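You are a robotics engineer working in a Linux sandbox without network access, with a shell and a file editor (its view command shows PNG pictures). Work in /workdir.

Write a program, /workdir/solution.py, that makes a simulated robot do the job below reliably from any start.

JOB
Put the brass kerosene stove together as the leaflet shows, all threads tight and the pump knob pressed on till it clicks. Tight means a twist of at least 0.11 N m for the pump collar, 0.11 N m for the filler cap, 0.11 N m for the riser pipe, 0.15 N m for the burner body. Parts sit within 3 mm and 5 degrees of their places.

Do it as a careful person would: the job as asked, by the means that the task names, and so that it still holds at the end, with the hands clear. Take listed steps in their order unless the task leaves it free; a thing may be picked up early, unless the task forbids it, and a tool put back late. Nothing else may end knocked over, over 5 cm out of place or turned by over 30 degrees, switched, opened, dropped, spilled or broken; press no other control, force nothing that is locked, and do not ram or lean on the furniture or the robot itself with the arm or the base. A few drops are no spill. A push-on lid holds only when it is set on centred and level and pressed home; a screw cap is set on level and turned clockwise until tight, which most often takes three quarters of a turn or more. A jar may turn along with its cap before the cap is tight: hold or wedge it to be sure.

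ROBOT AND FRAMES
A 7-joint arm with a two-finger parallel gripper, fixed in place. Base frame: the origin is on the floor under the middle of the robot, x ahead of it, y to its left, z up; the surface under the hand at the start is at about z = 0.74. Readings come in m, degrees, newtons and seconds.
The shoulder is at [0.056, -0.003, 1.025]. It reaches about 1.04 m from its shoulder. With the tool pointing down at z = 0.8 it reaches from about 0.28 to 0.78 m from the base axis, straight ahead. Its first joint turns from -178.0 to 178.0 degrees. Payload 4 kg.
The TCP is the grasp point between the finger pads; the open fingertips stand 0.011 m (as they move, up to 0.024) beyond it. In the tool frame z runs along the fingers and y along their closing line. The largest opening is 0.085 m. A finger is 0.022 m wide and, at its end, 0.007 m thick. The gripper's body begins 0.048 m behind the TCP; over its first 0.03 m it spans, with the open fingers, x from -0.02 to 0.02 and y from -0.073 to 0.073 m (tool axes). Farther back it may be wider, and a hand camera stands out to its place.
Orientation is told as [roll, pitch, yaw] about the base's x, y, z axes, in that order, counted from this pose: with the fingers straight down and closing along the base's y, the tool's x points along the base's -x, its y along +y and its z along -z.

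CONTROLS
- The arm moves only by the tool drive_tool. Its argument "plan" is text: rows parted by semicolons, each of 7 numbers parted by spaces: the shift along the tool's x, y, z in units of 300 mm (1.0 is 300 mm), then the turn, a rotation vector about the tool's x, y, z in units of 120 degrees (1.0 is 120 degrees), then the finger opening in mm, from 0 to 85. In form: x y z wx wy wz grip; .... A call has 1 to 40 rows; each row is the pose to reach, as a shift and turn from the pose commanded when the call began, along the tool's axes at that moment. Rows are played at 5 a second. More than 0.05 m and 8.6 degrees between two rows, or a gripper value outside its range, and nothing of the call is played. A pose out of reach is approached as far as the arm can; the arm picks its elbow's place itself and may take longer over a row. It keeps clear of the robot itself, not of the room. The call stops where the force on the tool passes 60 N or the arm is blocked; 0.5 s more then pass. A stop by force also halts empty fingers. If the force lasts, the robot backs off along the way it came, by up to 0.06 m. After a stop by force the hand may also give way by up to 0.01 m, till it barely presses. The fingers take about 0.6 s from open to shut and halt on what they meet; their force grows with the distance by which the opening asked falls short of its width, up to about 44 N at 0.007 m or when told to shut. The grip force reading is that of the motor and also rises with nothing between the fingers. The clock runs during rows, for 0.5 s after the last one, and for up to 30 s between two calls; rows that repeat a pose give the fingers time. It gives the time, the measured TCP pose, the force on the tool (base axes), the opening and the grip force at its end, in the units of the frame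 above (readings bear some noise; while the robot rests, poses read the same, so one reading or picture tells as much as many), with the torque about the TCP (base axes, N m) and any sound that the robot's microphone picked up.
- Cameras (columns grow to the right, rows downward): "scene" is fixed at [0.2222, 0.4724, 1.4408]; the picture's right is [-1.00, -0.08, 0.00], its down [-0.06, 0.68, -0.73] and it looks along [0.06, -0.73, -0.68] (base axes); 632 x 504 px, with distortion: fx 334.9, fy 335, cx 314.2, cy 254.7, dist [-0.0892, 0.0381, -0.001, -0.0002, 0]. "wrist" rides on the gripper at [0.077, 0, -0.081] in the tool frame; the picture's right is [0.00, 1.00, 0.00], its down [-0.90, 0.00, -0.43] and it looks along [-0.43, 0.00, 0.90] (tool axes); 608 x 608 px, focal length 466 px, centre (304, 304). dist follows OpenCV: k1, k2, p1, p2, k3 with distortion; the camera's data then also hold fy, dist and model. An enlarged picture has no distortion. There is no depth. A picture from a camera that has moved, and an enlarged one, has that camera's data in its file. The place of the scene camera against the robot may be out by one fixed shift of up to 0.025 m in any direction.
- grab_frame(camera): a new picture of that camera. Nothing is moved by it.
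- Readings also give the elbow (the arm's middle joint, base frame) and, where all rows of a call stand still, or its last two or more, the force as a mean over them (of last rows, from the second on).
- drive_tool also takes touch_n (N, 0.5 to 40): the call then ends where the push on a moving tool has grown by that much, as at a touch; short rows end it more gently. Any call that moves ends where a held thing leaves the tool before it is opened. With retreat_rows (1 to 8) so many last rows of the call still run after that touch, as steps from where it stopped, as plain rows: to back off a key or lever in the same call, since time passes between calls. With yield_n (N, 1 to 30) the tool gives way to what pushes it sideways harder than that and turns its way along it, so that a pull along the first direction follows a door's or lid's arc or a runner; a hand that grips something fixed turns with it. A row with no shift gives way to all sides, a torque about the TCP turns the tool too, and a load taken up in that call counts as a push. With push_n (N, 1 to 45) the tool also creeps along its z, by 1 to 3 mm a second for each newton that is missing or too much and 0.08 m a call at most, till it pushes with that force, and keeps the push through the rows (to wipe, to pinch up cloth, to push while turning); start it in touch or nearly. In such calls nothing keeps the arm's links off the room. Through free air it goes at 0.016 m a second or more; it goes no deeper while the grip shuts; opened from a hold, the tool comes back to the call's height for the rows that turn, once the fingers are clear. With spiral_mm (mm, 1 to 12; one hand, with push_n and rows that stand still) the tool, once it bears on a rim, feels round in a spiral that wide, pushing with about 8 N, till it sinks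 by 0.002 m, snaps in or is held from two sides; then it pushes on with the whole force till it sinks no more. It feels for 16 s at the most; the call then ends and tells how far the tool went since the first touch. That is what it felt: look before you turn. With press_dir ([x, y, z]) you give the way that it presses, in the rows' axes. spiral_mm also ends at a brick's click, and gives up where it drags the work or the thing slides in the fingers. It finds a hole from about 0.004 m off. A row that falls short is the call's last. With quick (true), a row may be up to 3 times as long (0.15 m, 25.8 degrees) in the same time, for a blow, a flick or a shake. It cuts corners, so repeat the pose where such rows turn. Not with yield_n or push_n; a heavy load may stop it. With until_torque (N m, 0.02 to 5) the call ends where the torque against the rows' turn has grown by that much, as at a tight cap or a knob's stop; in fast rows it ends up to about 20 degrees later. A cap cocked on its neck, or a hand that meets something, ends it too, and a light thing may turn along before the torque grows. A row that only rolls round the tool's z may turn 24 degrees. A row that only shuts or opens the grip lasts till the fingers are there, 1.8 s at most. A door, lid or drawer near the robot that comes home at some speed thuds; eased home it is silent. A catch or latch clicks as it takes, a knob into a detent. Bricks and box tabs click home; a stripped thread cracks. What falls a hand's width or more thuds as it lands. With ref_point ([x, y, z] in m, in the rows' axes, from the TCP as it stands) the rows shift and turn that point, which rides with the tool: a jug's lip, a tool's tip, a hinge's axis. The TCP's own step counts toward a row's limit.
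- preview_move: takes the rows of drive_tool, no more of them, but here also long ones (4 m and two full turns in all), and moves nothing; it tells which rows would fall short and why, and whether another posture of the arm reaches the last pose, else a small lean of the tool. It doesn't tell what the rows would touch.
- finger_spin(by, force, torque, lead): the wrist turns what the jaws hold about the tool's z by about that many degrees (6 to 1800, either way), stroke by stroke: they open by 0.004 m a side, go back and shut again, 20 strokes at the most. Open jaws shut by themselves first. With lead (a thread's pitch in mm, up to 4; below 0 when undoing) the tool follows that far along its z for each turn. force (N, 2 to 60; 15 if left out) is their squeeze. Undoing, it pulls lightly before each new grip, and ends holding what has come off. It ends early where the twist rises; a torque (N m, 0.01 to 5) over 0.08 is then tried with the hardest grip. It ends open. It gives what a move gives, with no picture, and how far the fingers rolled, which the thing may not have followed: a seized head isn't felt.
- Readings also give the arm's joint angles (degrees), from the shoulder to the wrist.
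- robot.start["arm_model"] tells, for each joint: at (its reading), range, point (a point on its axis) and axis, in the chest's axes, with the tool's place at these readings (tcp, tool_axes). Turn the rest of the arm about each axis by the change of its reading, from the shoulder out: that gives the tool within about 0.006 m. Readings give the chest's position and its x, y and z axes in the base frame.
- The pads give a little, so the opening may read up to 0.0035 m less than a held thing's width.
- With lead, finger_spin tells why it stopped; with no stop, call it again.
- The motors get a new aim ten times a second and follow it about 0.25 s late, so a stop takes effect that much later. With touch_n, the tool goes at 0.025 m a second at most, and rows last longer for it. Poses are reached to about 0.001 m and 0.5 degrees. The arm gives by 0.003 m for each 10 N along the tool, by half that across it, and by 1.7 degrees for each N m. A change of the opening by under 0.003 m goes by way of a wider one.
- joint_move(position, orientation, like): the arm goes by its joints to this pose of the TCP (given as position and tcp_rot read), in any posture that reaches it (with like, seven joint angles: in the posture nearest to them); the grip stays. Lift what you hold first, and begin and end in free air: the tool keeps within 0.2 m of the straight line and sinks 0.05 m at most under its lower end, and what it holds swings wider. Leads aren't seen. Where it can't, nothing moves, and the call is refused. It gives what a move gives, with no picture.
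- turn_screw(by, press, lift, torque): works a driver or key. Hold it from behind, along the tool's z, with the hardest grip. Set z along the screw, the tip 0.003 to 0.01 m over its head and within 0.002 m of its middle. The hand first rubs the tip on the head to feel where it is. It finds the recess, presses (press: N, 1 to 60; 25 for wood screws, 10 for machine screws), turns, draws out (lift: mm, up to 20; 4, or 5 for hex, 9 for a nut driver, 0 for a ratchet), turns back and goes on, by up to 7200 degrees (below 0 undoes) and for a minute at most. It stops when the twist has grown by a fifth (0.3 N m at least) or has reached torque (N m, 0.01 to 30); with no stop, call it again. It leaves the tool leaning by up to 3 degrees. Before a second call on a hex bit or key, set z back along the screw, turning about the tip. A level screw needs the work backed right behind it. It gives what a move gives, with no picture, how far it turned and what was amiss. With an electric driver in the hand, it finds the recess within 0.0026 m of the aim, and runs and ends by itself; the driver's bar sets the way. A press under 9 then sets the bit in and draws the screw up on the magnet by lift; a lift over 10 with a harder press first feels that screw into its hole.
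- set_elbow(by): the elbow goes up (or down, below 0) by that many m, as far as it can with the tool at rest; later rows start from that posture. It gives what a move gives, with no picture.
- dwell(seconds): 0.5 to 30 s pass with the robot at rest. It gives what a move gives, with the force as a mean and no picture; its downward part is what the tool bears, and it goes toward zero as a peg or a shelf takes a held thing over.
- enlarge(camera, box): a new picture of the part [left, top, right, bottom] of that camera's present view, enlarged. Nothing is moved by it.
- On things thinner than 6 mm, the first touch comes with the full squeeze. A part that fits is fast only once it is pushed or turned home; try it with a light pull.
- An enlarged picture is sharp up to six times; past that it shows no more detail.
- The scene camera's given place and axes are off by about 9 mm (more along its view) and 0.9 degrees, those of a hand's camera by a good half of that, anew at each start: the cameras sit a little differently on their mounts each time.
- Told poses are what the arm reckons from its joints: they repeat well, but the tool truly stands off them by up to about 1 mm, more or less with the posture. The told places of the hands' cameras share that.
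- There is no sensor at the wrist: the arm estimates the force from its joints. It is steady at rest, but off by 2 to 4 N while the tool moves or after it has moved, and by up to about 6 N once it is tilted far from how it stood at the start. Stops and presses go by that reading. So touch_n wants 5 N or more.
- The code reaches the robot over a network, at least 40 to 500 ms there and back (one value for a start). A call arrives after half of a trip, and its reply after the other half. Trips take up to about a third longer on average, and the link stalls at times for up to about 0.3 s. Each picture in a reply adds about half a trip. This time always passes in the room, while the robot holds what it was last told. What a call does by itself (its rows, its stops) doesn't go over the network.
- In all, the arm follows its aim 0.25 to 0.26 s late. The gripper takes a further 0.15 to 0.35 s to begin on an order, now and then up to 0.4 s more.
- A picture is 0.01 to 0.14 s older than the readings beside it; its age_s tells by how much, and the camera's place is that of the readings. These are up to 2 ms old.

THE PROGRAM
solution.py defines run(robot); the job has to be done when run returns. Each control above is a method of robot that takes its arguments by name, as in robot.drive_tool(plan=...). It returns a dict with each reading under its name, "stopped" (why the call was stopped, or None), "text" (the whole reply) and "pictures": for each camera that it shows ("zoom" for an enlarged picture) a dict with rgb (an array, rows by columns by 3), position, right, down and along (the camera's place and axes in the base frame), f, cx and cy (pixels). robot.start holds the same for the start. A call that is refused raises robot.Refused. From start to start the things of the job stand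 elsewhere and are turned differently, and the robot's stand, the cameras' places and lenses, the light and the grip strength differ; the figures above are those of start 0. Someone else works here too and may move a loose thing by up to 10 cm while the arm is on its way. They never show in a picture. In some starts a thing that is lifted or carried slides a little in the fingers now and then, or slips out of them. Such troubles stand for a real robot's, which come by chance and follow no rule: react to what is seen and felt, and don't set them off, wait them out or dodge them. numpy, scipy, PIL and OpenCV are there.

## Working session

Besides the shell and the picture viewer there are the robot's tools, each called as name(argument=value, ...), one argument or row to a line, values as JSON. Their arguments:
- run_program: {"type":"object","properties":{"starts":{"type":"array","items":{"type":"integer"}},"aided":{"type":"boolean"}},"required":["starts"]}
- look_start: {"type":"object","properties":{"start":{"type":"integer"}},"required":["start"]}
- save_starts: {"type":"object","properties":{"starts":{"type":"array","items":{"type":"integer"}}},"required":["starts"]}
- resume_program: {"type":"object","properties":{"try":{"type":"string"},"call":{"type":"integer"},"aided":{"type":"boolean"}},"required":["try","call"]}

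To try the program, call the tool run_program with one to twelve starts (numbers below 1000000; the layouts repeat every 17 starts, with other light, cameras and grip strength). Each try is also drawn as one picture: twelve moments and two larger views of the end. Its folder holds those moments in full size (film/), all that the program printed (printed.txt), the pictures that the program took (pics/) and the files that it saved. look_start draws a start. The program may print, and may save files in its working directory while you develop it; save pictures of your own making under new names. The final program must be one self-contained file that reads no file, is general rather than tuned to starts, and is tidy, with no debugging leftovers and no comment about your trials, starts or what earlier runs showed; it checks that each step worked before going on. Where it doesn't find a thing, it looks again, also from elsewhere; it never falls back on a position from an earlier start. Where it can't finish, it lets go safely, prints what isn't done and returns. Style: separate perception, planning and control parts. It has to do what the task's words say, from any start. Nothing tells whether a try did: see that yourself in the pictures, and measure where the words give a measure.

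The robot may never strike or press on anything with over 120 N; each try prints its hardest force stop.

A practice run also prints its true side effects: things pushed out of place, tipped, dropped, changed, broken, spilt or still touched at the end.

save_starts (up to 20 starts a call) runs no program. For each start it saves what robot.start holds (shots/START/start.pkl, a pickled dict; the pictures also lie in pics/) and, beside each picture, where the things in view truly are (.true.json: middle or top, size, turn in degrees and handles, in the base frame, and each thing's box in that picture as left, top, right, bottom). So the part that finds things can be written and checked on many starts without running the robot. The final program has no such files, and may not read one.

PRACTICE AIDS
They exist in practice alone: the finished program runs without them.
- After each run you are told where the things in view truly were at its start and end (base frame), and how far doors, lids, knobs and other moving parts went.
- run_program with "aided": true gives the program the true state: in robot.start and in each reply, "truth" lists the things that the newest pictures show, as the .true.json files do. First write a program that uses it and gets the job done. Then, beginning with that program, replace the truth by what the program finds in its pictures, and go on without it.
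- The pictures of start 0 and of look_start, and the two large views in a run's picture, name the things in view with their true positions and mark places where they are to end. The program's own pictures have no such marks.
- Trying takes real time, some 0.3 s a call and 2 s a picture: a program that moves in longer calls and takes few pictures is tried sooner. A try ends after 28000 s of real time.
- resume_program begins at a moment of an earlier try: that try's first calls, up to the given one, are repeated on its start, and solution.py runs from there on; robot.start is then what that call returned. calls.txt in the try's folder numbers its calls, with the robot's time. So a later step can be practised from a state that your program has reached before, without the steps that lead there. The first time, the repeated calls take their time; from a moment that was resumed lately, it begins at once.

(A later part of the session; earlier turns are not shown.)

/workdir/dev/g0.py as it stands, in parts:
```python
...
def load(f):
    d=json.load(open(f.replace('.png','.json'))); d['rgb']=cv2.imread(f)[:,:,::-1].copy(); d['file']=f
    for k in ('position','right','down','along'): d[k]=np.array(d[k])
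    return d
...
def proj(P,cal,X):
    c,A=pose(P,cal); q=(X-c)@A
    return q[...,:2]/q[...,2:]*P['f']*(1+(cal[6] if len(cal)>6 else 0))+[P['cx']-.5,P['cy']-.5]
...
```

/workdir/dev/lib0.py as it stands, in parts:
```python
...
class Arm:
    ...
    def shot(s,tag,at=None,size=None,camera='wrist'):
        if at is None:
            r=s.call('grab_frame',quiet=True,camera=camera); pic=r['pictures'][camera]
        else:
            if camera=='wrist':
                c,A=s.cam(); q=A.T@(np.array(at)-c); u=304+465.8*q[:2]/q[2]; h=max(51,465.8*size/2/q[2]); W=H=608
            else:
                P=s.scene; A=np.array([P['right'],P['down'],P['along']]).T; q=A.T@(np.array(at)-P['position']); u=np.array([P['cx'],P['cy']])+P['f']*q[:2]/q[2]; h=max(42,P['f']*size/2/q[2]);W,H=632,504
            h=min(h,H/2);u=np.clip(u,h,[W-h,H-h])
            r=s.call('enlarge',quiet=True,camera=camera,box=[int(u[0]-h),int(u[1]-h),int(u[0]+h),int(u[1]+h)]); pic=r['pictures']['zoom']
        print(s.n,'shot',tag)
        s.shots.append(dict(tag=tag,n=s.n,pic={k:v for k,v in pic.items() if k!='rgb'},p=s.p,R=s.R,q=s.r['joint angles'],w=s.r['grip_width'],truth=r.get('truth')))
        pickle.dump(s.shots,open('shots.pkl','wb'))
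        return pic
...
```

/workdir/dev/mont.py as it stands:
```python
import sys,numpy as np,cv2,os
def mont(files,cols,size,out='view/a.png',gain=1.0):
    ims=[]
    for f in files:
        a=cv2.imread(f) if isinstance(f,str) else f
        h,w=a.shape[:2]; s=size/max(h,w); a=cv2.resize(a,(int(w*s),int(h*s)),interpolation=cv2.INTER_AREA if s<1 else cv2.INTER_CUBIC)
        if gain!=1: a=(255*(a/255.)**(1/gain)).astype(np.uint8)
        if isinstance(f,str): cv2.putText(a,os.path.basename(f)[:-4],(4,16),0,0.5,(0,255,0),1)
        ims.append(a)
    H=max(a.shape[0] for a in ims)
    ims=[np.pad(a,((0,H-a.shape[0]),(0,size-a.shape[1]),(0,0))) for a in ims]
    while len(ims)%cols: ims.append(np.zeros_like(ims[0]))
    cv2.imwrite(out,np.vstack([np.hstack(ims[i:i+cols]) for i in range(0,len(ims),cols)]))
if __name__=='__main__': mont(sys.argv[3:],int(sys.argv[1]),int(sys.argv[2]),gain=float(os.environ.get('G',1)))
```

run_program(
  starts=[9],
  aided=true,
)

```text
start 9: the program ran to its end; ended at 445 s after 222 calls; force stops 1, the hardest at 73 N; side effects: none; picture: runs/006_start9/film.png
truly, at the start (base frame, m): stove tank middle [0.33, -0.191, 0.803], turned 93.0 degrees; pump rod middle [0.399, 0.025, 0.79], turned -87.0 degrees; spirit cup middle [0.364, -0.363, 0.747], turned 2.0 degrees; burner thimble middle [0.511, -0.177, 0.748], turned 44.0 degrees; flame cap middle [0.488, 0.134, 0.752], turned -135.0 degrees; wind shield middle [0.255, 0.079, 0.765], turned 165.0 degrees; stove leg middle [0.397, 0.07, 0.835], turned -87.0 degrees; stove leg middle [0.395, 0.115, 0.835], turned -87.0 degrees; stove leg middle [0.393, 0.16, 0.835], turned -87.0 degrees; pan ring middle [0.575, -0.493, 0.75], turned -143.0 degrees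; filler cap middle [0.289, -0.572, 0.75], turned -106.0 degrees; riser pipe middle [0.4, -0.02, 0.809], turned -87.0 degrees; pump collar middle [0.291, -0.379, 0.748], turned 13.0 degrees; burner body middle [0.226, -0.412, 0.761], turned 167.0 degrees; pump knob middle [0.355, -0.502, 0.753], turned 132.0 degrees; leaflet middle [0.668, -0.024, 0.873], turned -94.0 degrees
truly, at the end (base frame, m): stove tank middle [0.33, -0.191, 0.803], turned 93.0 degrees; pump rod middle [0.398, 0.029, 0.79], turned -87.0 degrees; spirit cup middle [0.364, -0.362, 0.747], turned -3.0 degrees; burner thimble middle [0.51, -0.177, 0.748], turned 44.0 degrees; flame cap middle [0.487, 0.134, 0.752], turned -140.0 degrees; wind shield middle [0.255, 0.079, 0.765], turned 165.0 degrees; stove leg middle [0.397, 0.073, 0.835], turned -73.0 degrees; stove leg middle [0.394, 0.118, 0.835], turned -87.0 degrees; stove leg middle [0.392, 0.163, 0.835], turned -87.0 degrees; pan ring middle [0.575, -0.493, 0.75], turned -143.0 degrees; filler cap middle [0.288, -0.572, 0.75], turned -105.0 degrees; riser pipe middle [0.4, -0.016, 0.809], turned -88.0 degrees; pump collar middle [0.291, -0.38, 0.748], turned 14.0 degrees; burner body middle [0.226, -0.411, 0.761], turned 168.0 degrees; pump knob middle [0.355, -0.501, 0.753], turned 132.0 degrees; leaflet middle [0.668, -0.024, 0.873], turned -94.0 degrees
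 -0.66, 0.1] 0.01 25.5 [-8.5, 17.9, -24.4, 116.6, 8.9, 47.3, -17.9] ['mean force: [-3.8, 1.63, -0.53]', "joints allow a turn about the tool's z of: [250.0, -260.0]", 'stops so far: 1, the hardest at 73 N']
203 drive_tool 0.9s 410.6 [0.3967, 0.0699, 1.1201] [-0.1, 0.1, -177.1] [-2.6, -0.1, -1.7] [0.11, -0.31, 0.1] 0.01 25.6 [-10.3, 5.0, -24.0, 88.1, 1.9, 87.2, -10.8] ["joints allow a turn about the tool's z of: [160.0, -190.0]", 'stops so far: 1, the hardest at 73 N']
204 shot stove leg hand
206 drive_tool 2.1s 417.0 [0.3254, -0.3576, 1.2333] [1.3, -21.0, -158.3] [-2.7, -2.4, -2.0] [0.32, -0.29, 0.16] 0.01 25.8 [-23.7, 28.4, 40.2, 41.5, 3.6, 117.5, 84.2] ['out of reach, approached as far as the arm can: row 7 (row 7: joint 6 at its end (1 is at the shoulder); short by 0.011 m and 5.0 degrees)', "joints allow a turn about the tool's z of: [260.0, -90.0]", 'stops so far: 1, the hardest at 73 N']
207 shot stove leg0
208 shot stove legtip
209 drive_tool 2.3s 420.9 [0.3115, -0.3098, 1.1582] [105.3, -17.6, 164.1] [-4.7, -10.0, -1.8] [-0.37, 0.2, 0.22] 0.01 25.8 [26.8, 37.1, 41.4, 132.9, 84.5, 82.4, -53.0] ["joints allow a turn about the tool's z of: [120.0, -230.0]", 'stops so far: 1, the hardest at 73 N']
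210 shot stove leg-40
214 drive_tool 1.2s 431.6 [0.3965, 0.07, 0.9465] [0.0, -0.1, -177.0] [-3.1, -1.8, -2.9] [0.24, -0.5, 0.09] 0.0096 26.0 [26.3, 11.9, 17.7, 113.6, -4.3, 55.2, -3.6] ["joints allow a turn about the tool's z of: [240.0, -190.0]", 'stops so far: 1, the hardest at 73 N', "stopped in row 7: the force on the tool changed by as much as was asked; the commanded pose now lies on the row's line, as far along as the tool got"]
217 drive_tool 1.4s 437.6 [0.4457, -0.3013, 1.0507] [0.1, 0.1, 116.1] [-3.5, 0.2, -0.9] [0.15, -0.47, 0.09] 0.0852 0.0 [-13.1, 28.2, 42.2, 74.4, -18.5, 84.2, -10.3] ["joints allow a turn about the tool's z of: [190.0, -210.0]", 'stops so far: 1, the hardest at 73 N']
218 shot hand
219 drive_tool 1.4s 441.6 [0.4463, -0.3035, 1.0496] [0.0, 0.0, -154.4] [-3.1, -1.1, -1.5] [0.28, -0.43, 0.06] 0.0852 0.1 [-25.9, 25.7, 20.4, 73.6, -8.8, 82.2, 71.2] ["joints allow a turn about the tool's z of: [280.0, -110.0]", 'stops so far: 1, the hardest at 73 N']
220 shot hand
221 drive_tool 1.1s 444.9 [0.4468, -0.3032, 1.05] [0.2, -0.1, -63.5] [-3.2, 0.2, -0.9] [0.05, -0.5, 0.08] 0.0852 0.0 [-37.4, 25.2, 1.5, 73.2, -0.8, 81.4, 155.4] ["joints allow a turn about the tool's z of: [360.0, -20.0]", 'stops so far: 1, the hardest at 73 N']
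222 shot hand
```

```bash
cd /workdir; cut -c1-130 runs/006_start9/printed.txt | head -30; python3 dev/mont.py 6 330 $(ls runs/006_start9/pics/*zoom.png | head -18)
```

```text
1 joint_move 2.6s 7.6 [0.4601, -0.33, 1.0496] [0.1, 0.0, 140.0] [-2.2, -0.2, -1.4] [0.16, -0.28, 0.1] 0.0852 0.0 [-26.5, 29.9, 23.
2 drive_tool 1.3s 10.2 [0.4599, -0.3295, 0.7703] [0.1, 0.1, 140.1] [-0.9, -1.8, -0.9] [0.33, -0.07, 0.1] 0.0852 0.1 [-29.1, 47.4, 
3 drive_tool 1.8s 16.0 [0.4604, -0.3296, 0.7507] [0.0, 0.1, 140.1] [-2.4, -0.3, -1.7] [-0.03, -0.36, 0.19] 0.0852 0.2 [-29.6, 49.5
4 dwell 0.7s 17.2 [0.4606, -0.3297, 0.7507] [0.0, 0.1, 140.1] [-2.3, -1.3, -1.9] [0.12, -0.38, 0.18] 0.0852 0.0 [-29.6, 49.5, 16.6
5 drive_tool 0.5s 18.7 [0.4594, -0.3297, 0.7702] [-0.2, 0.0, 140.0] [-2.4, -1.4, -1.4] [0.32, -0.32, 0.1] 0.0704 0.1 [-29.5, 47.5,
6 drive_tool 1.5s 23.0 [0.4596, -0.3296, 0.7559] [-0.1, -0.1, 140.0] [-3.3, -0.8, -0.3] [0.11, -0.41, 0.06] 0.0704 0.1 [-29.7, 48.
7 dwell 0.7s 24.2 [0.4597, -0.3297, 0.756] [-0.1, 0.0, 140.0] [-3.3, -1.0, -0.2] [0.15, -0.42, 0.05] 0.0704 0.3 [-29.8, 48.9, 16.5
8 drive_tool 0.6s 25.6 [0.4596, -0.3302, 0.7693] [-0.1, -0.1, 140.0] [-2.5, -1.8, -2.3] [0.3, -0.3, -0.01] 0.0552 0.0 [-29.6, 47.6
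9 drive_tool 1.2s 29.4 [0.4594, -0.3303, 0.7597] [-0.1, -0.1, 140.0] [-3.5, -1.3, -0.7] [0.25, -0.41, 0.0] 0.0556 0.2 [-29.7, 48.6
10 dwell 2.5s 30.6 [0.4595, -0.3304, 0.7597] [-0.1, -0.1, 140.0] [-3.5, -1.4, -1.1] [0.25, -0.39, 0.01] 0.0556 0.2 [-29.8, 48.6, 1
11 drive_tool 0.5s 32.0 [0.4603, -0.3296, 0.7693] [-0.1, -0.1, 140.0] [-3.3, -0.2, -2.2] [0.19, -0.46, 0.03] 0.0304 0.0 [-29.5, 47
12 drive_tool 1.0s 34.9 [0.4606, -0.3298, 0.7632] [-0.1, -0.1, 140.0] [-4.8, 1.0, -1.0] [0.01, -0.7, 0.14] 0.0304 0.0 [-29.6, 48.3
13 dwell 0.7s 36.1 [0.4608, -0.3301, 0.7633] [-0.1, -0.1, 140.0] [-4.8, 1.0, -1.4] [-0.04, -0.72, 0.13] 0.0304 0.0 [-29.6, 48.3, 1
14 drive_tool 0.5s 37.5 [0.4599, -0.3297, 0.7699] [-0.1, 0.0, 140.0] [-2.5, -2.0, -2.6] [0.37, -0.32, 0.14] 0.0052 0.1 [-29.5, 47.
15 drive_tool 0.9s 40.3 [0.4598, -0.33, 0.7641] [-0.1, -0.1, 140.0] [-3.4, -1.1, -1.0] [0.28, -0.45, 0.16] 0.0052 0.1 [-29.6, 48.2
16 dwell 0.7s 41.5 [0.46, -0.3302, 0.7641] [-0.1, 0.0, 140.0] [-3.0, -1.0, -1.0] [0.22, -0.43, 0.12] 0.0052 0.1 [-29.7, 48.2, 16.7
17 drive_tool 0.7s 43.3 [0.4594, -0.3281, 1.0005] [0.3, 0.1, 139.9] [-2.7, -0.8, -2.8] [0.28, -0.34, 0.05] 0.0052 0.0 [-26.9, 30.7
== spirit cup
20 drive_tool 0.8s 48.1 [0.364, -0.3633, 0.7645] [0.1, 0.1, 130.0] [-2.4, -0.7, -0.9] [0.11, -0.36, 0.03] 0.07 0.1 [-38.9, 44.3, 1
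21 drive_tool 1.0s 50.1 [0.3641, -0.3634, 0.7649] [0.1, 0.1, 130.0] [-2.5, -0.9, 2.0] [0.21, -0.31, 0.04] 0.0532 26.5 [-38.8, 44.2
23 drive_tool 1.2s 54.0 [0.3647, -0.3636, 1.1204] [-0.1, 0.0, 129.9] [-3.9, -1.4, -1.5] [0.32, -0.54, 0.07] 0.0532 25.5 [-34.7, 23
24 shot spirit cup hand
26 drive_tool 1.1s 57.7 [0.3037, -0.3736, 1.1917] [-0.4, -23.0, -153.6] [-0.8, -1.5, -0.6] [0.23, -0.06, 0.02] 0.0532 25.6 [-34.7,
27 shot spirit cup0
28 drive_tool 2.3s 61.3 [0.3024, -0.3606, 1.1728] [105.5, -17.4, 164.0] [-5.5, -10.4, -1.5] [-0.61, 0.3, 0.44] 0.0532 25.1 [-3.1, 
29 shot spirit cup-40
33 drive_tool 1.9s 71.9 [0.364, -0.3625, 0.7648] [0.2, 0.2, 129.8] [-2.7, -1.1, 1.3] [0.13, -0.37, 0.12] 0.0524 23.6 [-40.2, 43.9,
== pump collar
38 drive_tool 0.8s 80.3 [0.2909, -0.3791, 0.7674] [-0.2, -0.3, 121.4] [-2.5, -0.5, -0.7] [0.23, -0.33, 0.24] 0.05 0.1 [-47.8, 41.7
39 drive_tool 1.0s 82.3 [0.291, -0.379, 0.7674] [-0.2, -0.3, 121.4] [-2.2, -0.9, -1.1] [0.29, -0.31, 0.24] 0.0296 25.6 [-47.8, 41.
```

View /workdir/view/a.png

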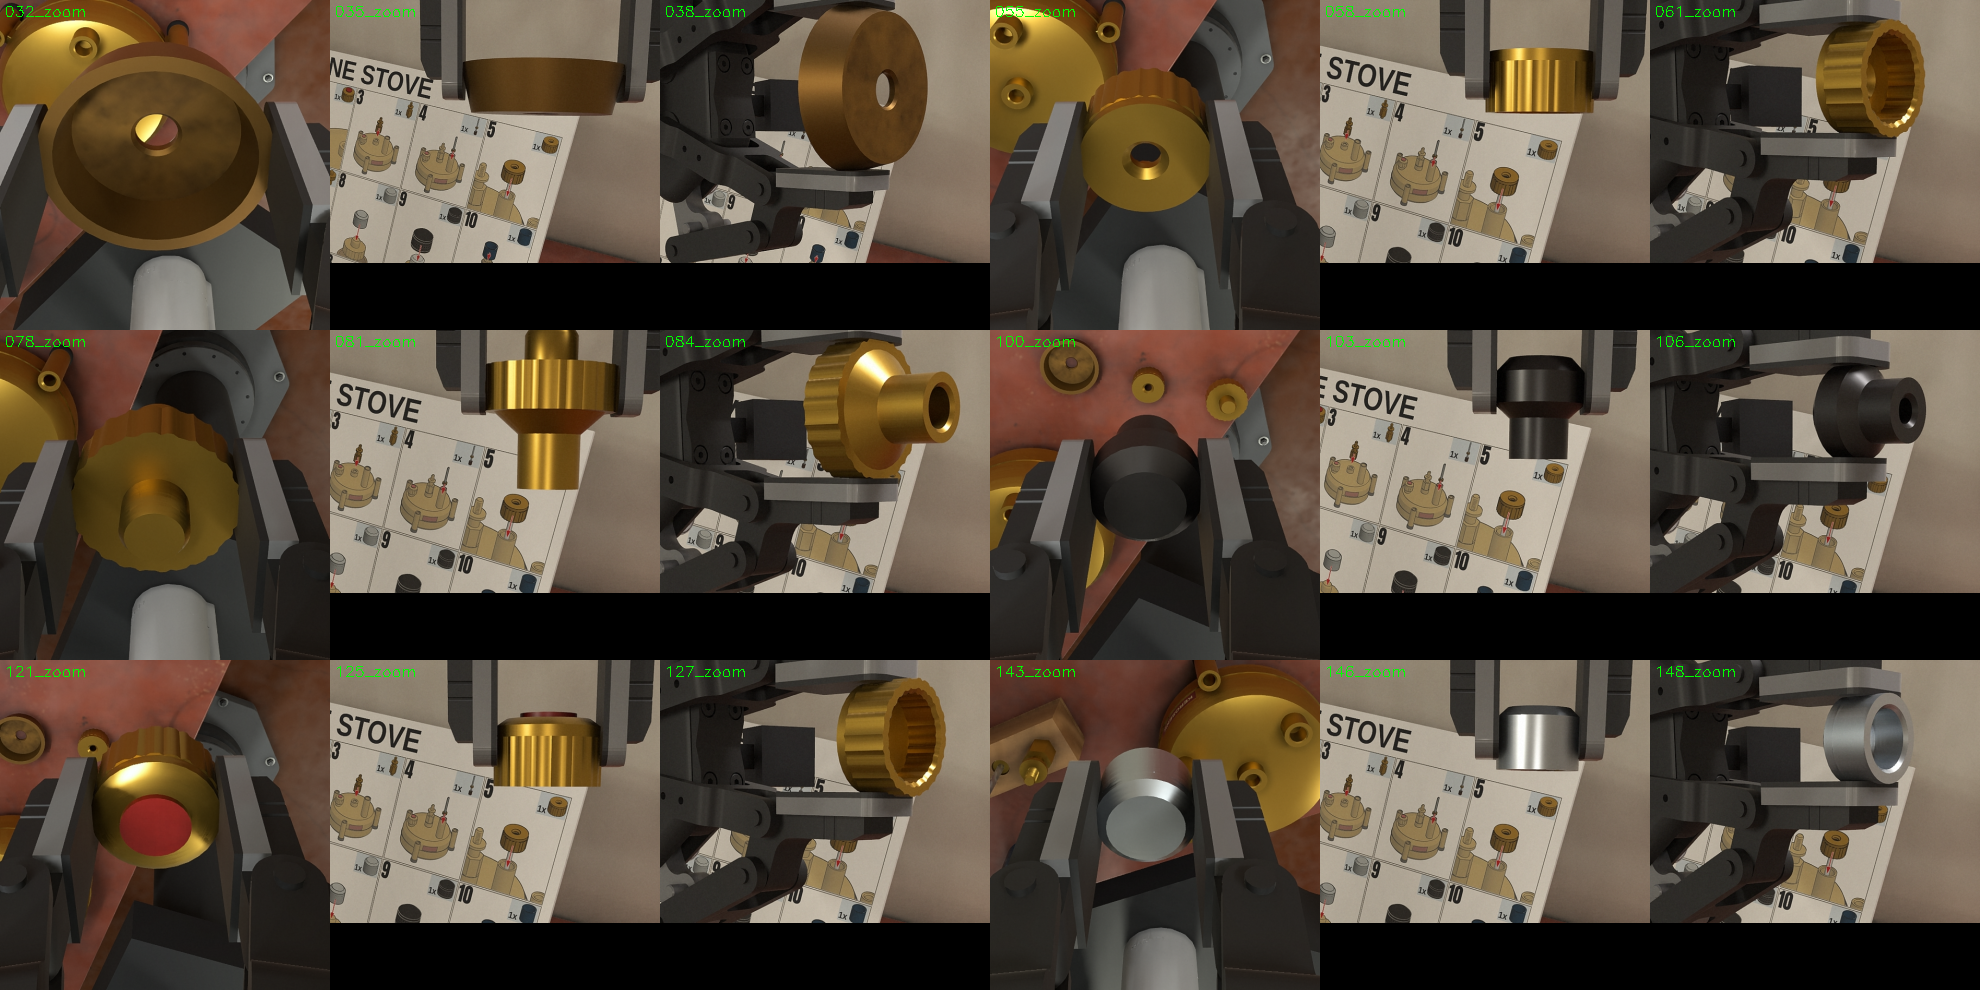

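```bash
cd /workdir; grep -n -A14 "== pump rod" runs/006_start9/printed.txt | sed 's/"joints allow[^"]*"//' | cut -c1-330;  python3 dev/mont.py 6 330 $(ls runs/006_start9/pics/*zoom.png | tail -n +19)
```

```text
108:== pump rod
109-182 drive_tool 1.0s 373.0 [0.4054, 0.025, 0.8803] [-3.6, 1.3, -176.6] [-4.9, -3.5, 3.0] [0.57, -0.49, 0.04] 0.0304 0.2 [-31.5, 24.1, -42.0, 119.3, 18.6, 42.3, -18.1] [, 'stops so far: 1, the hardest at 73 N', 'stopped in row 3: the force on the tool passed its limit at 73 N (the readings are from after the stop); the command
110-183 drive_tool 0.9s 374.2 [0.4055, 0.0254, 0.8785] [-2.6, 1.1, -176.6] [-3.0, -0.6, 0.0] [0.21, -0.47, 0.01] 0.0 19.3 [-29.8, 24.1, -41.1, 119.2, 19.6, 42.5, -19.8] ['mean force: [-4.16, -2.27, 2.16]', , 'stops so far: 1, the hardest at 73 N']
111-185 drive_tool 0.9s 377.3 [0.3994, 0.0252, 1.1194] [0.2, -0.1, -177.0] [-3.6, -0.7, -0.6] [0.14, -0.57, 0.11] 0.0 19.6 [-34.6, 6.3, -43.5, 88.2, 4.5, 87.3, -6.0] [, 'stops so far: 1, the hardest at 73 N']
112-186 shot pump rod hand
113-188 drive_tool 1.3s 383.7 [0.315, -0.369, 1.2217] [-0.4, -23.0, -153.6] [-3.3, -2.6, 0.2] [0.42, -0.33, 0.03] 0.0 20.0 [-43.2, 26.5, -4.5, 44.1, 25.7, 117.4, 75.8] [, 'stops so far: 1, the hardest at 73 N']
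114-189 shot pump rod0
115-190 drive_tool 1.4s 387.3 [0.3084, -0.329, 1.1638] [105.5, -17.3, 164.2] [-4.6, -10.0, -0.7] [-0.51, 0.2, 0.32] 0.0 19.7 [-10.5, 31.2, -4.9, 131.9, 90.5, 107.9, -54.5] [, 'stops so far: 1, the hardest at 73 N']
116-191 shot pump rod-40
117-195 drive_tool 1.3s 398.2 [0.3994, 0.0245, 0.8761] [-0.6, 0.1, -177.0] [-2.4, -3.1, -1.0] [0.27, -0.4, 0.18] 0.0 19.5 [-14.2, 20.5, -22.4, 120.0, 10.7, 41.4, -11.9] [, 'stops so far: 1, the hardest at 73 N', "stopped in row 7: the force on the tool changed by as much as was asked; the commanded pose now lies on the row's lin
118-== stove leg
119-200 drive_tool 0.6s 406.0 [0.397, 0.0698, 0.9042] [-0.4, -0.2, -177.1] [-3.1, -1.1, -0.7] [0.25, -0.48, 0.12] 0.03 0.0 [-8.3, 17.9, -24.2, 116.6, 9.2, 47.4, -18.3] [, 'stops so far: 1, the hardest at 73 N']
120-201 drive_tool 0.8s 407.4 [0.3972, 0.0712, 0.9047] [-0.8, -0.1, -177.0] [-4.2, 3.2, -0.4] [0.13, -0.66, 0.1] 0.01 25.5 [-8.5, 17.9, -24.4, 116.6, 8.9, 47.3, -17.9] ['mean force: [-3.8, 1.63, -0.53]', , 'stops so far: 1, the hardest at 73 N']
121-203 drive_tool 0.9s 410.6 [0.3967, 0.0699, 1.1201] [-0.1, 0.1, -177.1] [-2.6, -0.1, -1.7] [0.11, -0.31, 0.1] 0.01 25.6 [-10.3, 5.0, -24.0, 88.1, 1.9, 87.2, -10.8] [, 'stops so far: 1, the hardest at 73 N']
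122-204 shot stove leg hand
```

View /workdir/view/a.png

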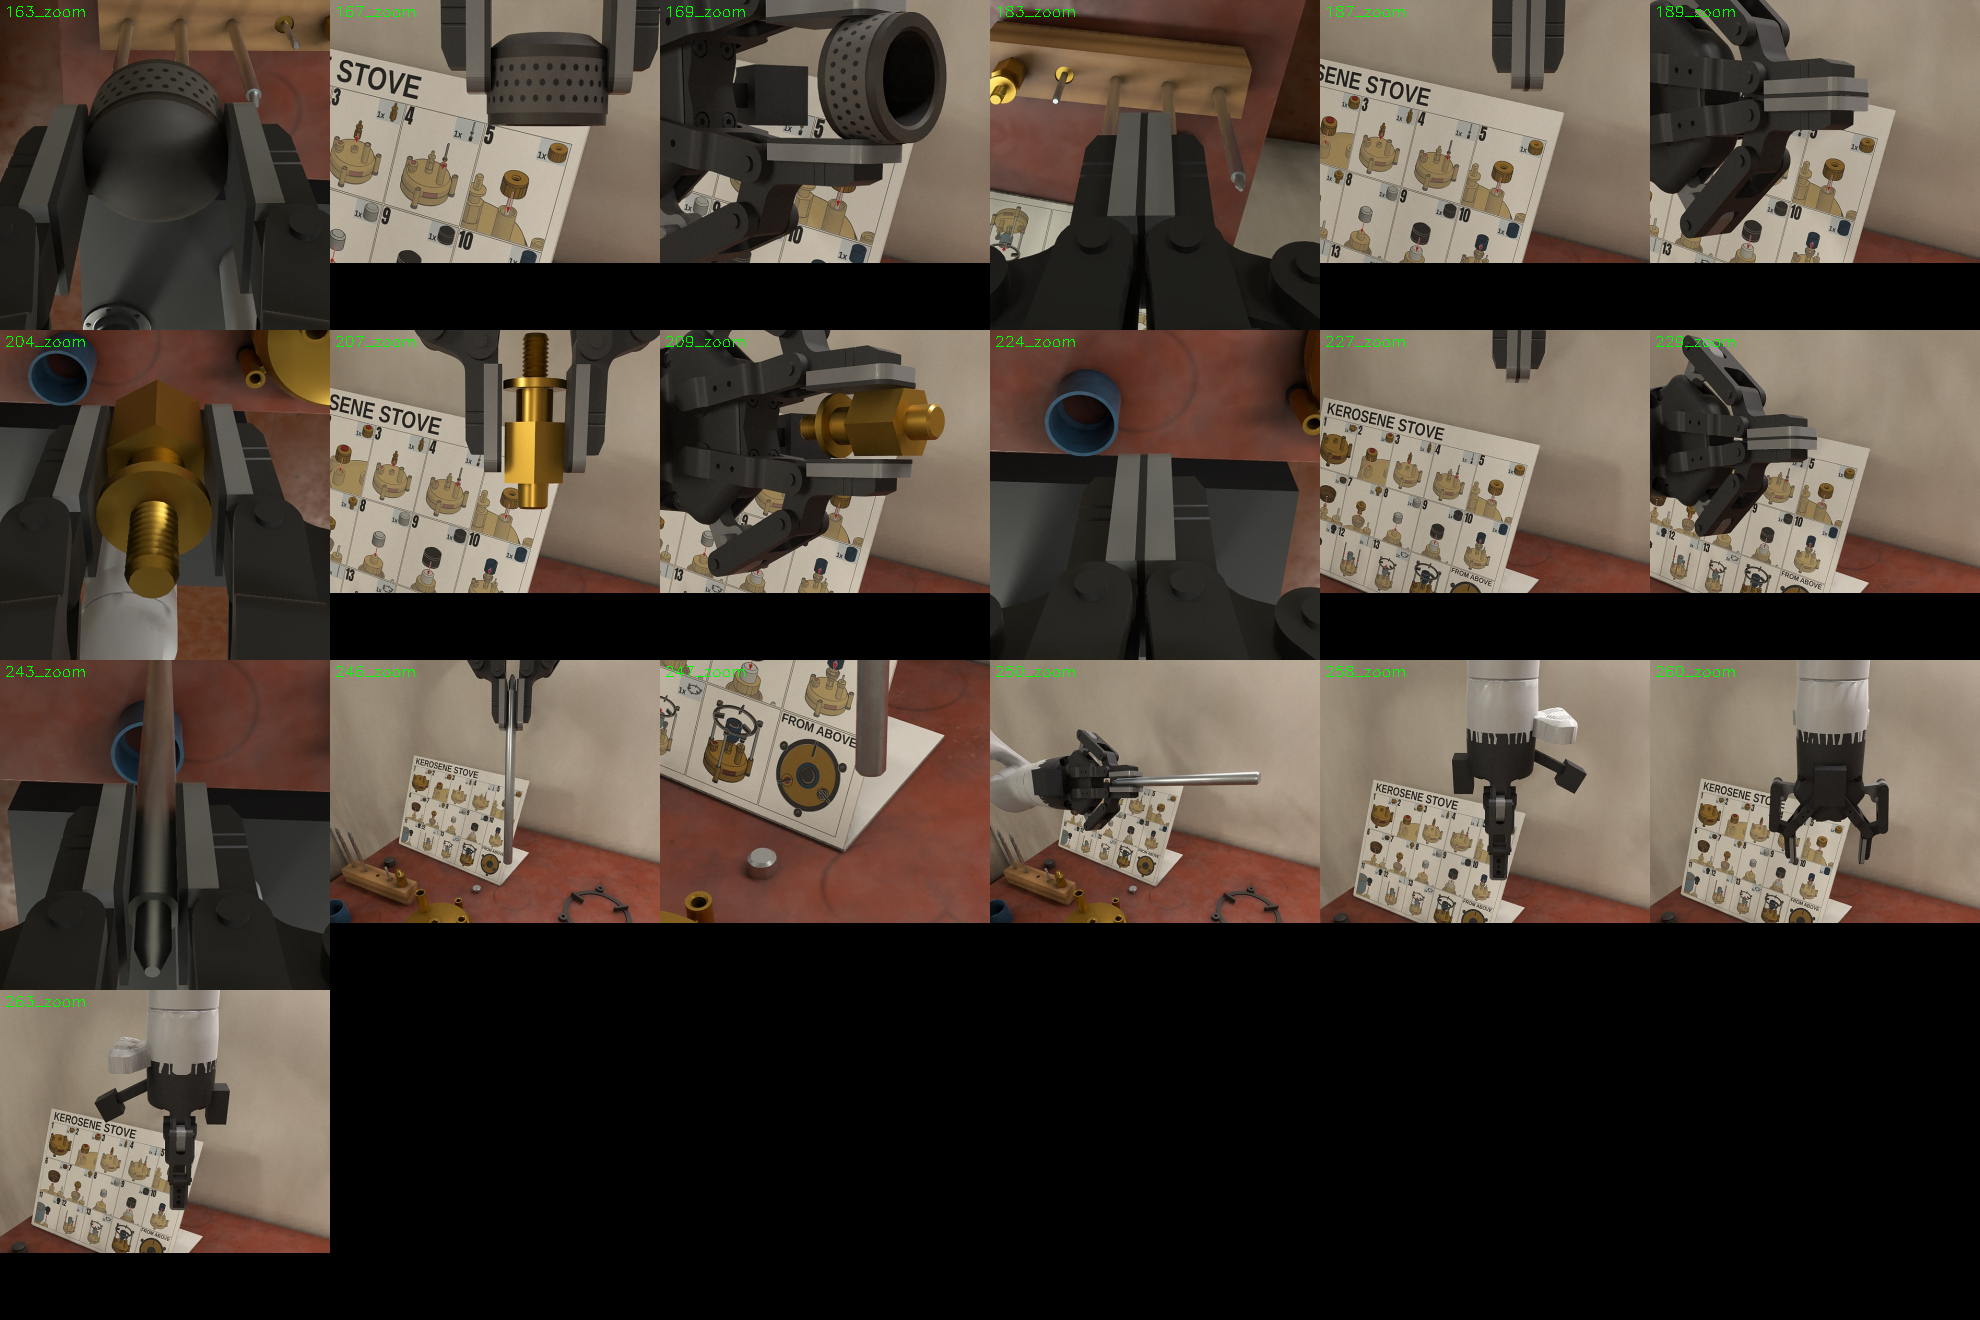

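```bash
cd /workdir; cat > dev/g2.py <<'E'
from g0 import *
from mont import mont
D='runs/006_start9/'
S=pickle.load(open(D+'shots.pkl','rb')); F=sorted(glob.glob(D+'pics/*zoom.png'))
ims=[]
for s,f in zip(S,F):
    if s['tag']!='hand': continue
    P=load(f); im=cv2.resize(P['rgb'][:,:,::-1],None,fx=2,fy=2,interpolation=cv2.INTER_CUBIC); im=(255*(im/255.)**0.6).astype(np.uint8)
    ax=1 if len(ims)==1 else 0
    def pr(a,z):
        v=np.zeros(3);v[ax]=a;v[2]=z
        return tuple((2*proj(P,np.zeros(6),s['p']+s['R']@v)).astype(int))
    for a in np.arange(-0.12,0.121,0.02):
        cv2.line(im,pr(a,0.02),pr(a,-0.22),(0,255,0),1); cv2.putText(im,f'{a*1000:.0f}',pr(a,0.03),0,0.6,(255,0,0),2)
    for z in np.arange(-0.22,0.021,0.02):
        cv2.line(im,pr(-.12,z),pr(.12,z),(0,255,0),1); cv2.putText(im,f'{z*1000:.0f}',pr(-.11,z),0,0.6,(255,0,0),2)
    ims.append(im[:,200:1100])
mont(ims[:2],2,950)
E
python3 dev/g2.py;  grep -n -A5 "== wind" runs/006_start9/printed.txt | sed 's/"joints allow[^"]*"//' | cut -c1-300
```

```text
88:== wind shield
89-146 drive_tool 0.8s 296.7 [0.2551, 0.0796, 1.0149] [-0.1, -0.3, 10.0] [-2.7, 0.2, -1.9] [-0.01, -0.45, 0.05] 0.0804 0.0 [-29.5, -14.9, -38.4, 121.6, -9.7, 70.2, -174.7] ["out of reach, approached as far as the arm can: row 1 (row 1: the arm would meet the robot's body; short by 0.01 m and 0.0 deg
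90-147 drive_tool 0.5s 298.3 [0.2551, 0.0796, 1.0149] [-0.1, -0.3, 10.0] [-2.8, 0.4, -1.6] [-0.03, -0.45, 0.07] 0.0 20.6 [-29.5, -14.9, -38.4, 121.6, -9.7, 70.2, -174.7] ['mean force: [-2.91, 0.46, -1.89]', ]
91-149 drive_tool 0.6s 300.5 [0.2552, 0.0785, 1.12] [0.3, 0.2, 10.0] [-3.4, -1.0, -0.8] [0.17, -0.42, 0.05] 0.0 21.0 [-25.3, -16.9, -30.4, 104.0, -8.7, 91.0, -174.2] []
92-150 shot wind shield hand
93-152 drive_tool 0.8s 307.4 [0.3065, -0.3715, 1.2005] [0.0, -23.1, -153.6] [-1.5, -2.3, -1.4] [0.31, -0.12, 0.07] 0.0 20.2 [-36.4, 23.9, 10.7, 52.2, 18.9, 110.2, 78.4] []
```

View /workdir/view/a.png

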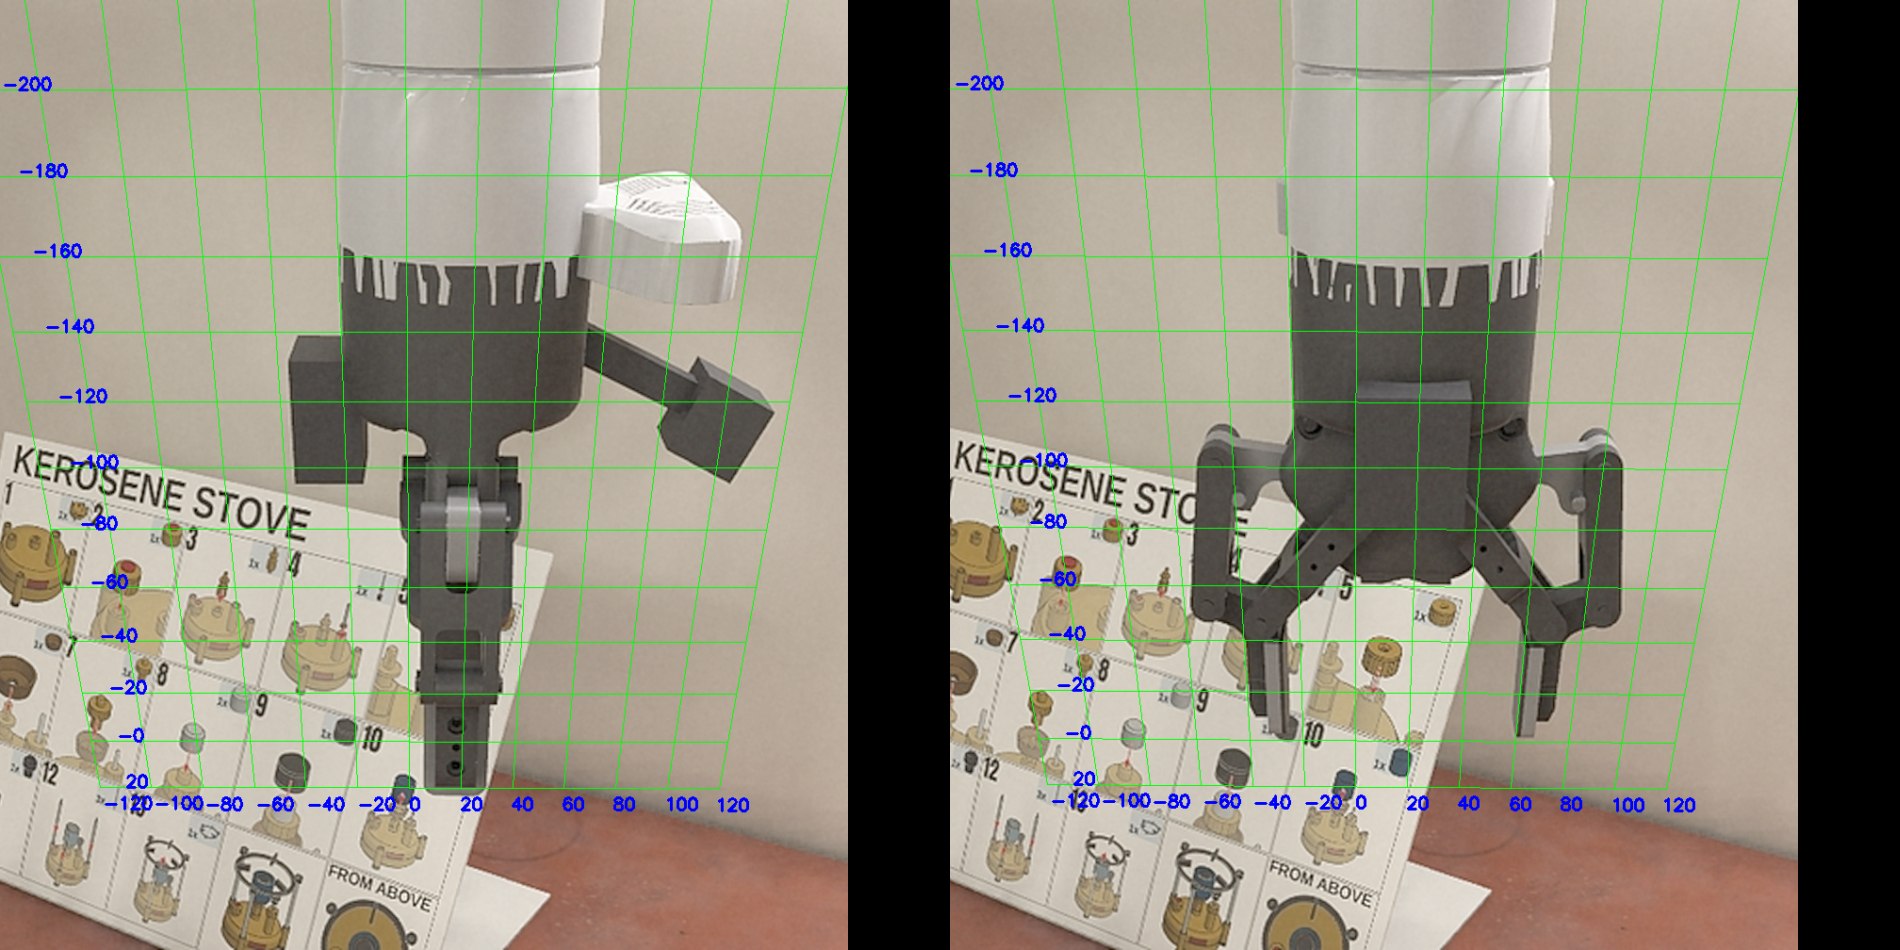

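```bash
cd /workdir; cat > dev/g3.py <<'E'
from g0 import *
from mont import mont
D='runs/006_start9/'
S=pickle.load(open(D+'shots.pkl','rb')); F=sorted(glob.glob(D+'pics/*zoom.png'))
ims=[]
for s,f in zip(S,F):
    if not s['tag'].endswith('0') or s['tag'].endswith('40') or s['w']<0.012: continue
    P=load(f); k=6.5
    y,z=np.meshgrid(np.arange(-35,35,1/k)-13.0*np.sign(s['R'][:,1]@P['right'])*-1,np.arange(-35,50,1/k)-8)
    X=s['p']+(y[...,None]*s['R'][:,1]+z[...,None]*s['R'][:,2])/1000
    u=proj(P,np.zeros(6),X).astype(np.float32)
    im=cv2.remap(P['rgb'][:,:,::-1],u[...,0],u[...,1],cv2.INTER_CUBIC); im=(255*(im/255.)**0.6).astype(np.uint8)
    o=im.copy()
    for i in range(0,90,5): cv2.line(o,(int(i*k),0),(int(i*k),999),(0,255,0),1); cv2.line(o,(0,int(i*k)),(999,int(i*k)),(0,255,0),1)
    ims.append(cv2.addWeighted(im,.75,o,.25,0)); print(s['tag'],s['w'],im.shape,[ (t['size'],t['tilt']) for t in s['truth'] if t['name']==s['tag'][:-1]])
ims=ims[:8]
cv2.imwrite('view/a.png',np.vstack([np.hstack(ims[:4]),np.hstack(ims[4:])]))
E
python3 dev/g3.py; grep -o '"name": "\(peg block\|leaflet\)[^}]*' shots/*/pics/*.true.json | cut -c1-175 | head -30
```

```text
spirit cup0 0.0532 (553, 455, 3) [([0.054, 0.054, 0.015], 23)]
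pump collar0 0.0296 (553, 455, 3) [([0.031, 0.03, 0.016], 23)]
burner body0 0.0372 (553, 455, 3) [([0.038, 0.038, 0.043], 23)]
pump knob0 0.0256 (553, 455, 3) [([0.026, 0.026, 0.027], 23)]
filler cap0 0.0296 (553, 455, 3) [([0.031, 0.03, 0.02], 22)]
burner thimble0 0.0232 (553, 455, 3) [([0.024, 0.024, 0.016], 23)]
flame cap0 0.0336 (553, 455, 3) [([0.034, 0.034, 0.024], 23)]
riser pipe0 0.026 (553, 455, 3) [([0.026, 0.024, 0.063], 23)]
shots/14/pics/000_scene.true.json:"name": "peg block", "centre": [0.381, 0.483, 0.764], "size": [0.23, 0.05, 0.048], "yaw": 123.0, "tilt": 0, "foot_top_z": [0.74, 0.788], "box
shots/14/pics/000_wrist.true.json:"name": "peg block", "centre": [0.381, 0.483, 0.764], "size": [0.23, 0.05, 0.048], "yaw": 123.0, "tilt": 0, "foot_top_z": [0.74, 0.788], "box
shots/15/pics/000_scene.true.json:"name": "peg block", "centre": [0.338, 0.462, 0.764], "size": [0.23, 0.05, 0.048], "yaw": 133.0, "tilt": 0, "foot_top_z": [0.74, 0.788], "box
shots/15/pics/000_wrist.true.json:"name": "peg block", "centre": [0.338, 0.462, 0.764], "size": [0.23, 0.05, 0.048], "yaw": 133.0, "tilt": 0, "foot_top_z": [0.74, 0.788], "box
shots/16/pics/000_scene.true.json:"name": "peg block", "centre": [0.372, 0.42, 0.764], "size": [0.23, 0.05, 0.048], "yaw": 154.0, "tilt": 0, "foot_top_z": [0.74, 0.788], "box"
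shots/16/pics/000_wrist.true.json:"name": "peg block", "centre": [0.372, 0.42, 0.764], "size": [0.23, 0.05, 0.048], "yaw": 154.0, "tilt": 0, "foot_top_z": [0.74, 0.788], "box"
shots/4/pics/000_scene.true.json:"name": "peg block", "centre": [0.399, 0.421, 0.764], "size": [0.23, 0.05, 0.048], "yaw": 123.0, "tilt": 0, "foot_top_z": [0.74, 0.788], "box"
shots/4/pics/000_wrist.true.json:"name": "peg block", "centre": [0.399, 0.421, 0.764], "size": [0.23, 0.05, 0.048], "yaw": 123.0, "tilt": 0, "foot_top_z": [0.74, 0.788], "box"
shots/5/pics/000_scene.true.json:"name": "peg block", "centre": [0.321, 0.483, 0.764], "size": [0.23, 0.05, 0.048], "yaw": 141.0, "tilt": 0, "foot_top_z": [0.74, 0.788], "box"
shots/5/pics/000_wrist.true.json:"name": "peg block", "centre": [0.321, 0.483, 0.764], "size": [0.23, 0.05, 0.048], "yaw": 141.0, "tilt": 0, "foot_top_z": [0.74, 0.788], "box"
shots/6/pics/000_scene.true.json:"name": "peg block", "centre": [0.143, 0.542, 0.764], "size": [0.23, 0.05, 0.048], "yaw": 162.0, "tilt": 0, "foot_top_z": [0.74, 0.788], "box"
shots/6/pics/000_wrist.true.json:"name": "peg block", "centre": [0.143, 0.542, 0.764], "size": [0.23, 0.05, 0.048], "yaw": 162.0, "tilt": 0, "foot_top_z": [0.74, 0.788], "box"
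shots/7/pics/000_scene.true.json:"name": "peg block", "centre": [0.559, 0.044, 0.764], "size": [0.23, 0.05, 0.048], "yaw": 98.0, "tilt": 0, "foot_top_z": [0.74, 0.788], "box":
shots/7/pics/000_scene.true.json:"name": "leaflet", "centre": [0.768, -0.099, 0.873], "size": [0.42, 0.193, 0.265], "yaw": -96.0, "tilt": 0, "foot_top_z": [0.74, 1.005], "box"
shots/7/pics/000_wrist.true.json:"name": "peg block", "centre": [0.559, 0.044, 0.764], "size": [0.23, 0.05, 0.048], "yaw": 98.0, "tilt": 0, "foot_top_z": [0.74, 0.788], "box":
shots/7/pics/000_wrist.true.json:"name": "leaflet", "centre": [0.768, -0.099, 0.873], "size": [0.42, 0.193, 0.265], "yaw": -96.0, "tilt": 0, "foot_top_z": [0.74, 1.005], "box"
shots/8/pics/000_scene.true.json:"name": "peg block", "centre": [0.385, 0.019, 0.764], "size": [0.23, 0.05, 0.048], "yaw": 104.0, "tilt": 0, "foot_top_z": [0.74, 0.788], "box"
shots/8/pics/000_wrist.true.json:"name": "peg block", "centre": [0.385, 0.019, 0.764], "size": [0.23, 0.05, 0.048], "yaw": 104.0, "tilt": 0, "foot_top_z": [0.74, 0.788], "box"
shots/9/pics/000_scene.true.json:"name": "leaflet", "centre": [0.668, -0.024, 0.873], "size": [0.42, 0.193, 0.265], "yaw": -94.0, "tilt": 0, "foot_top_z": [0.74, 1.005], "box"
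shots/9/pics/000_wrist.true.json:"name": "leaflet", "centre": [0.668, -0.024, 0.873], "size": [0.42, 0.193, 0.265], "yaw": -94.0, "tilt": 0, "foot_top_z": [0.74, 1.005], "box"
```

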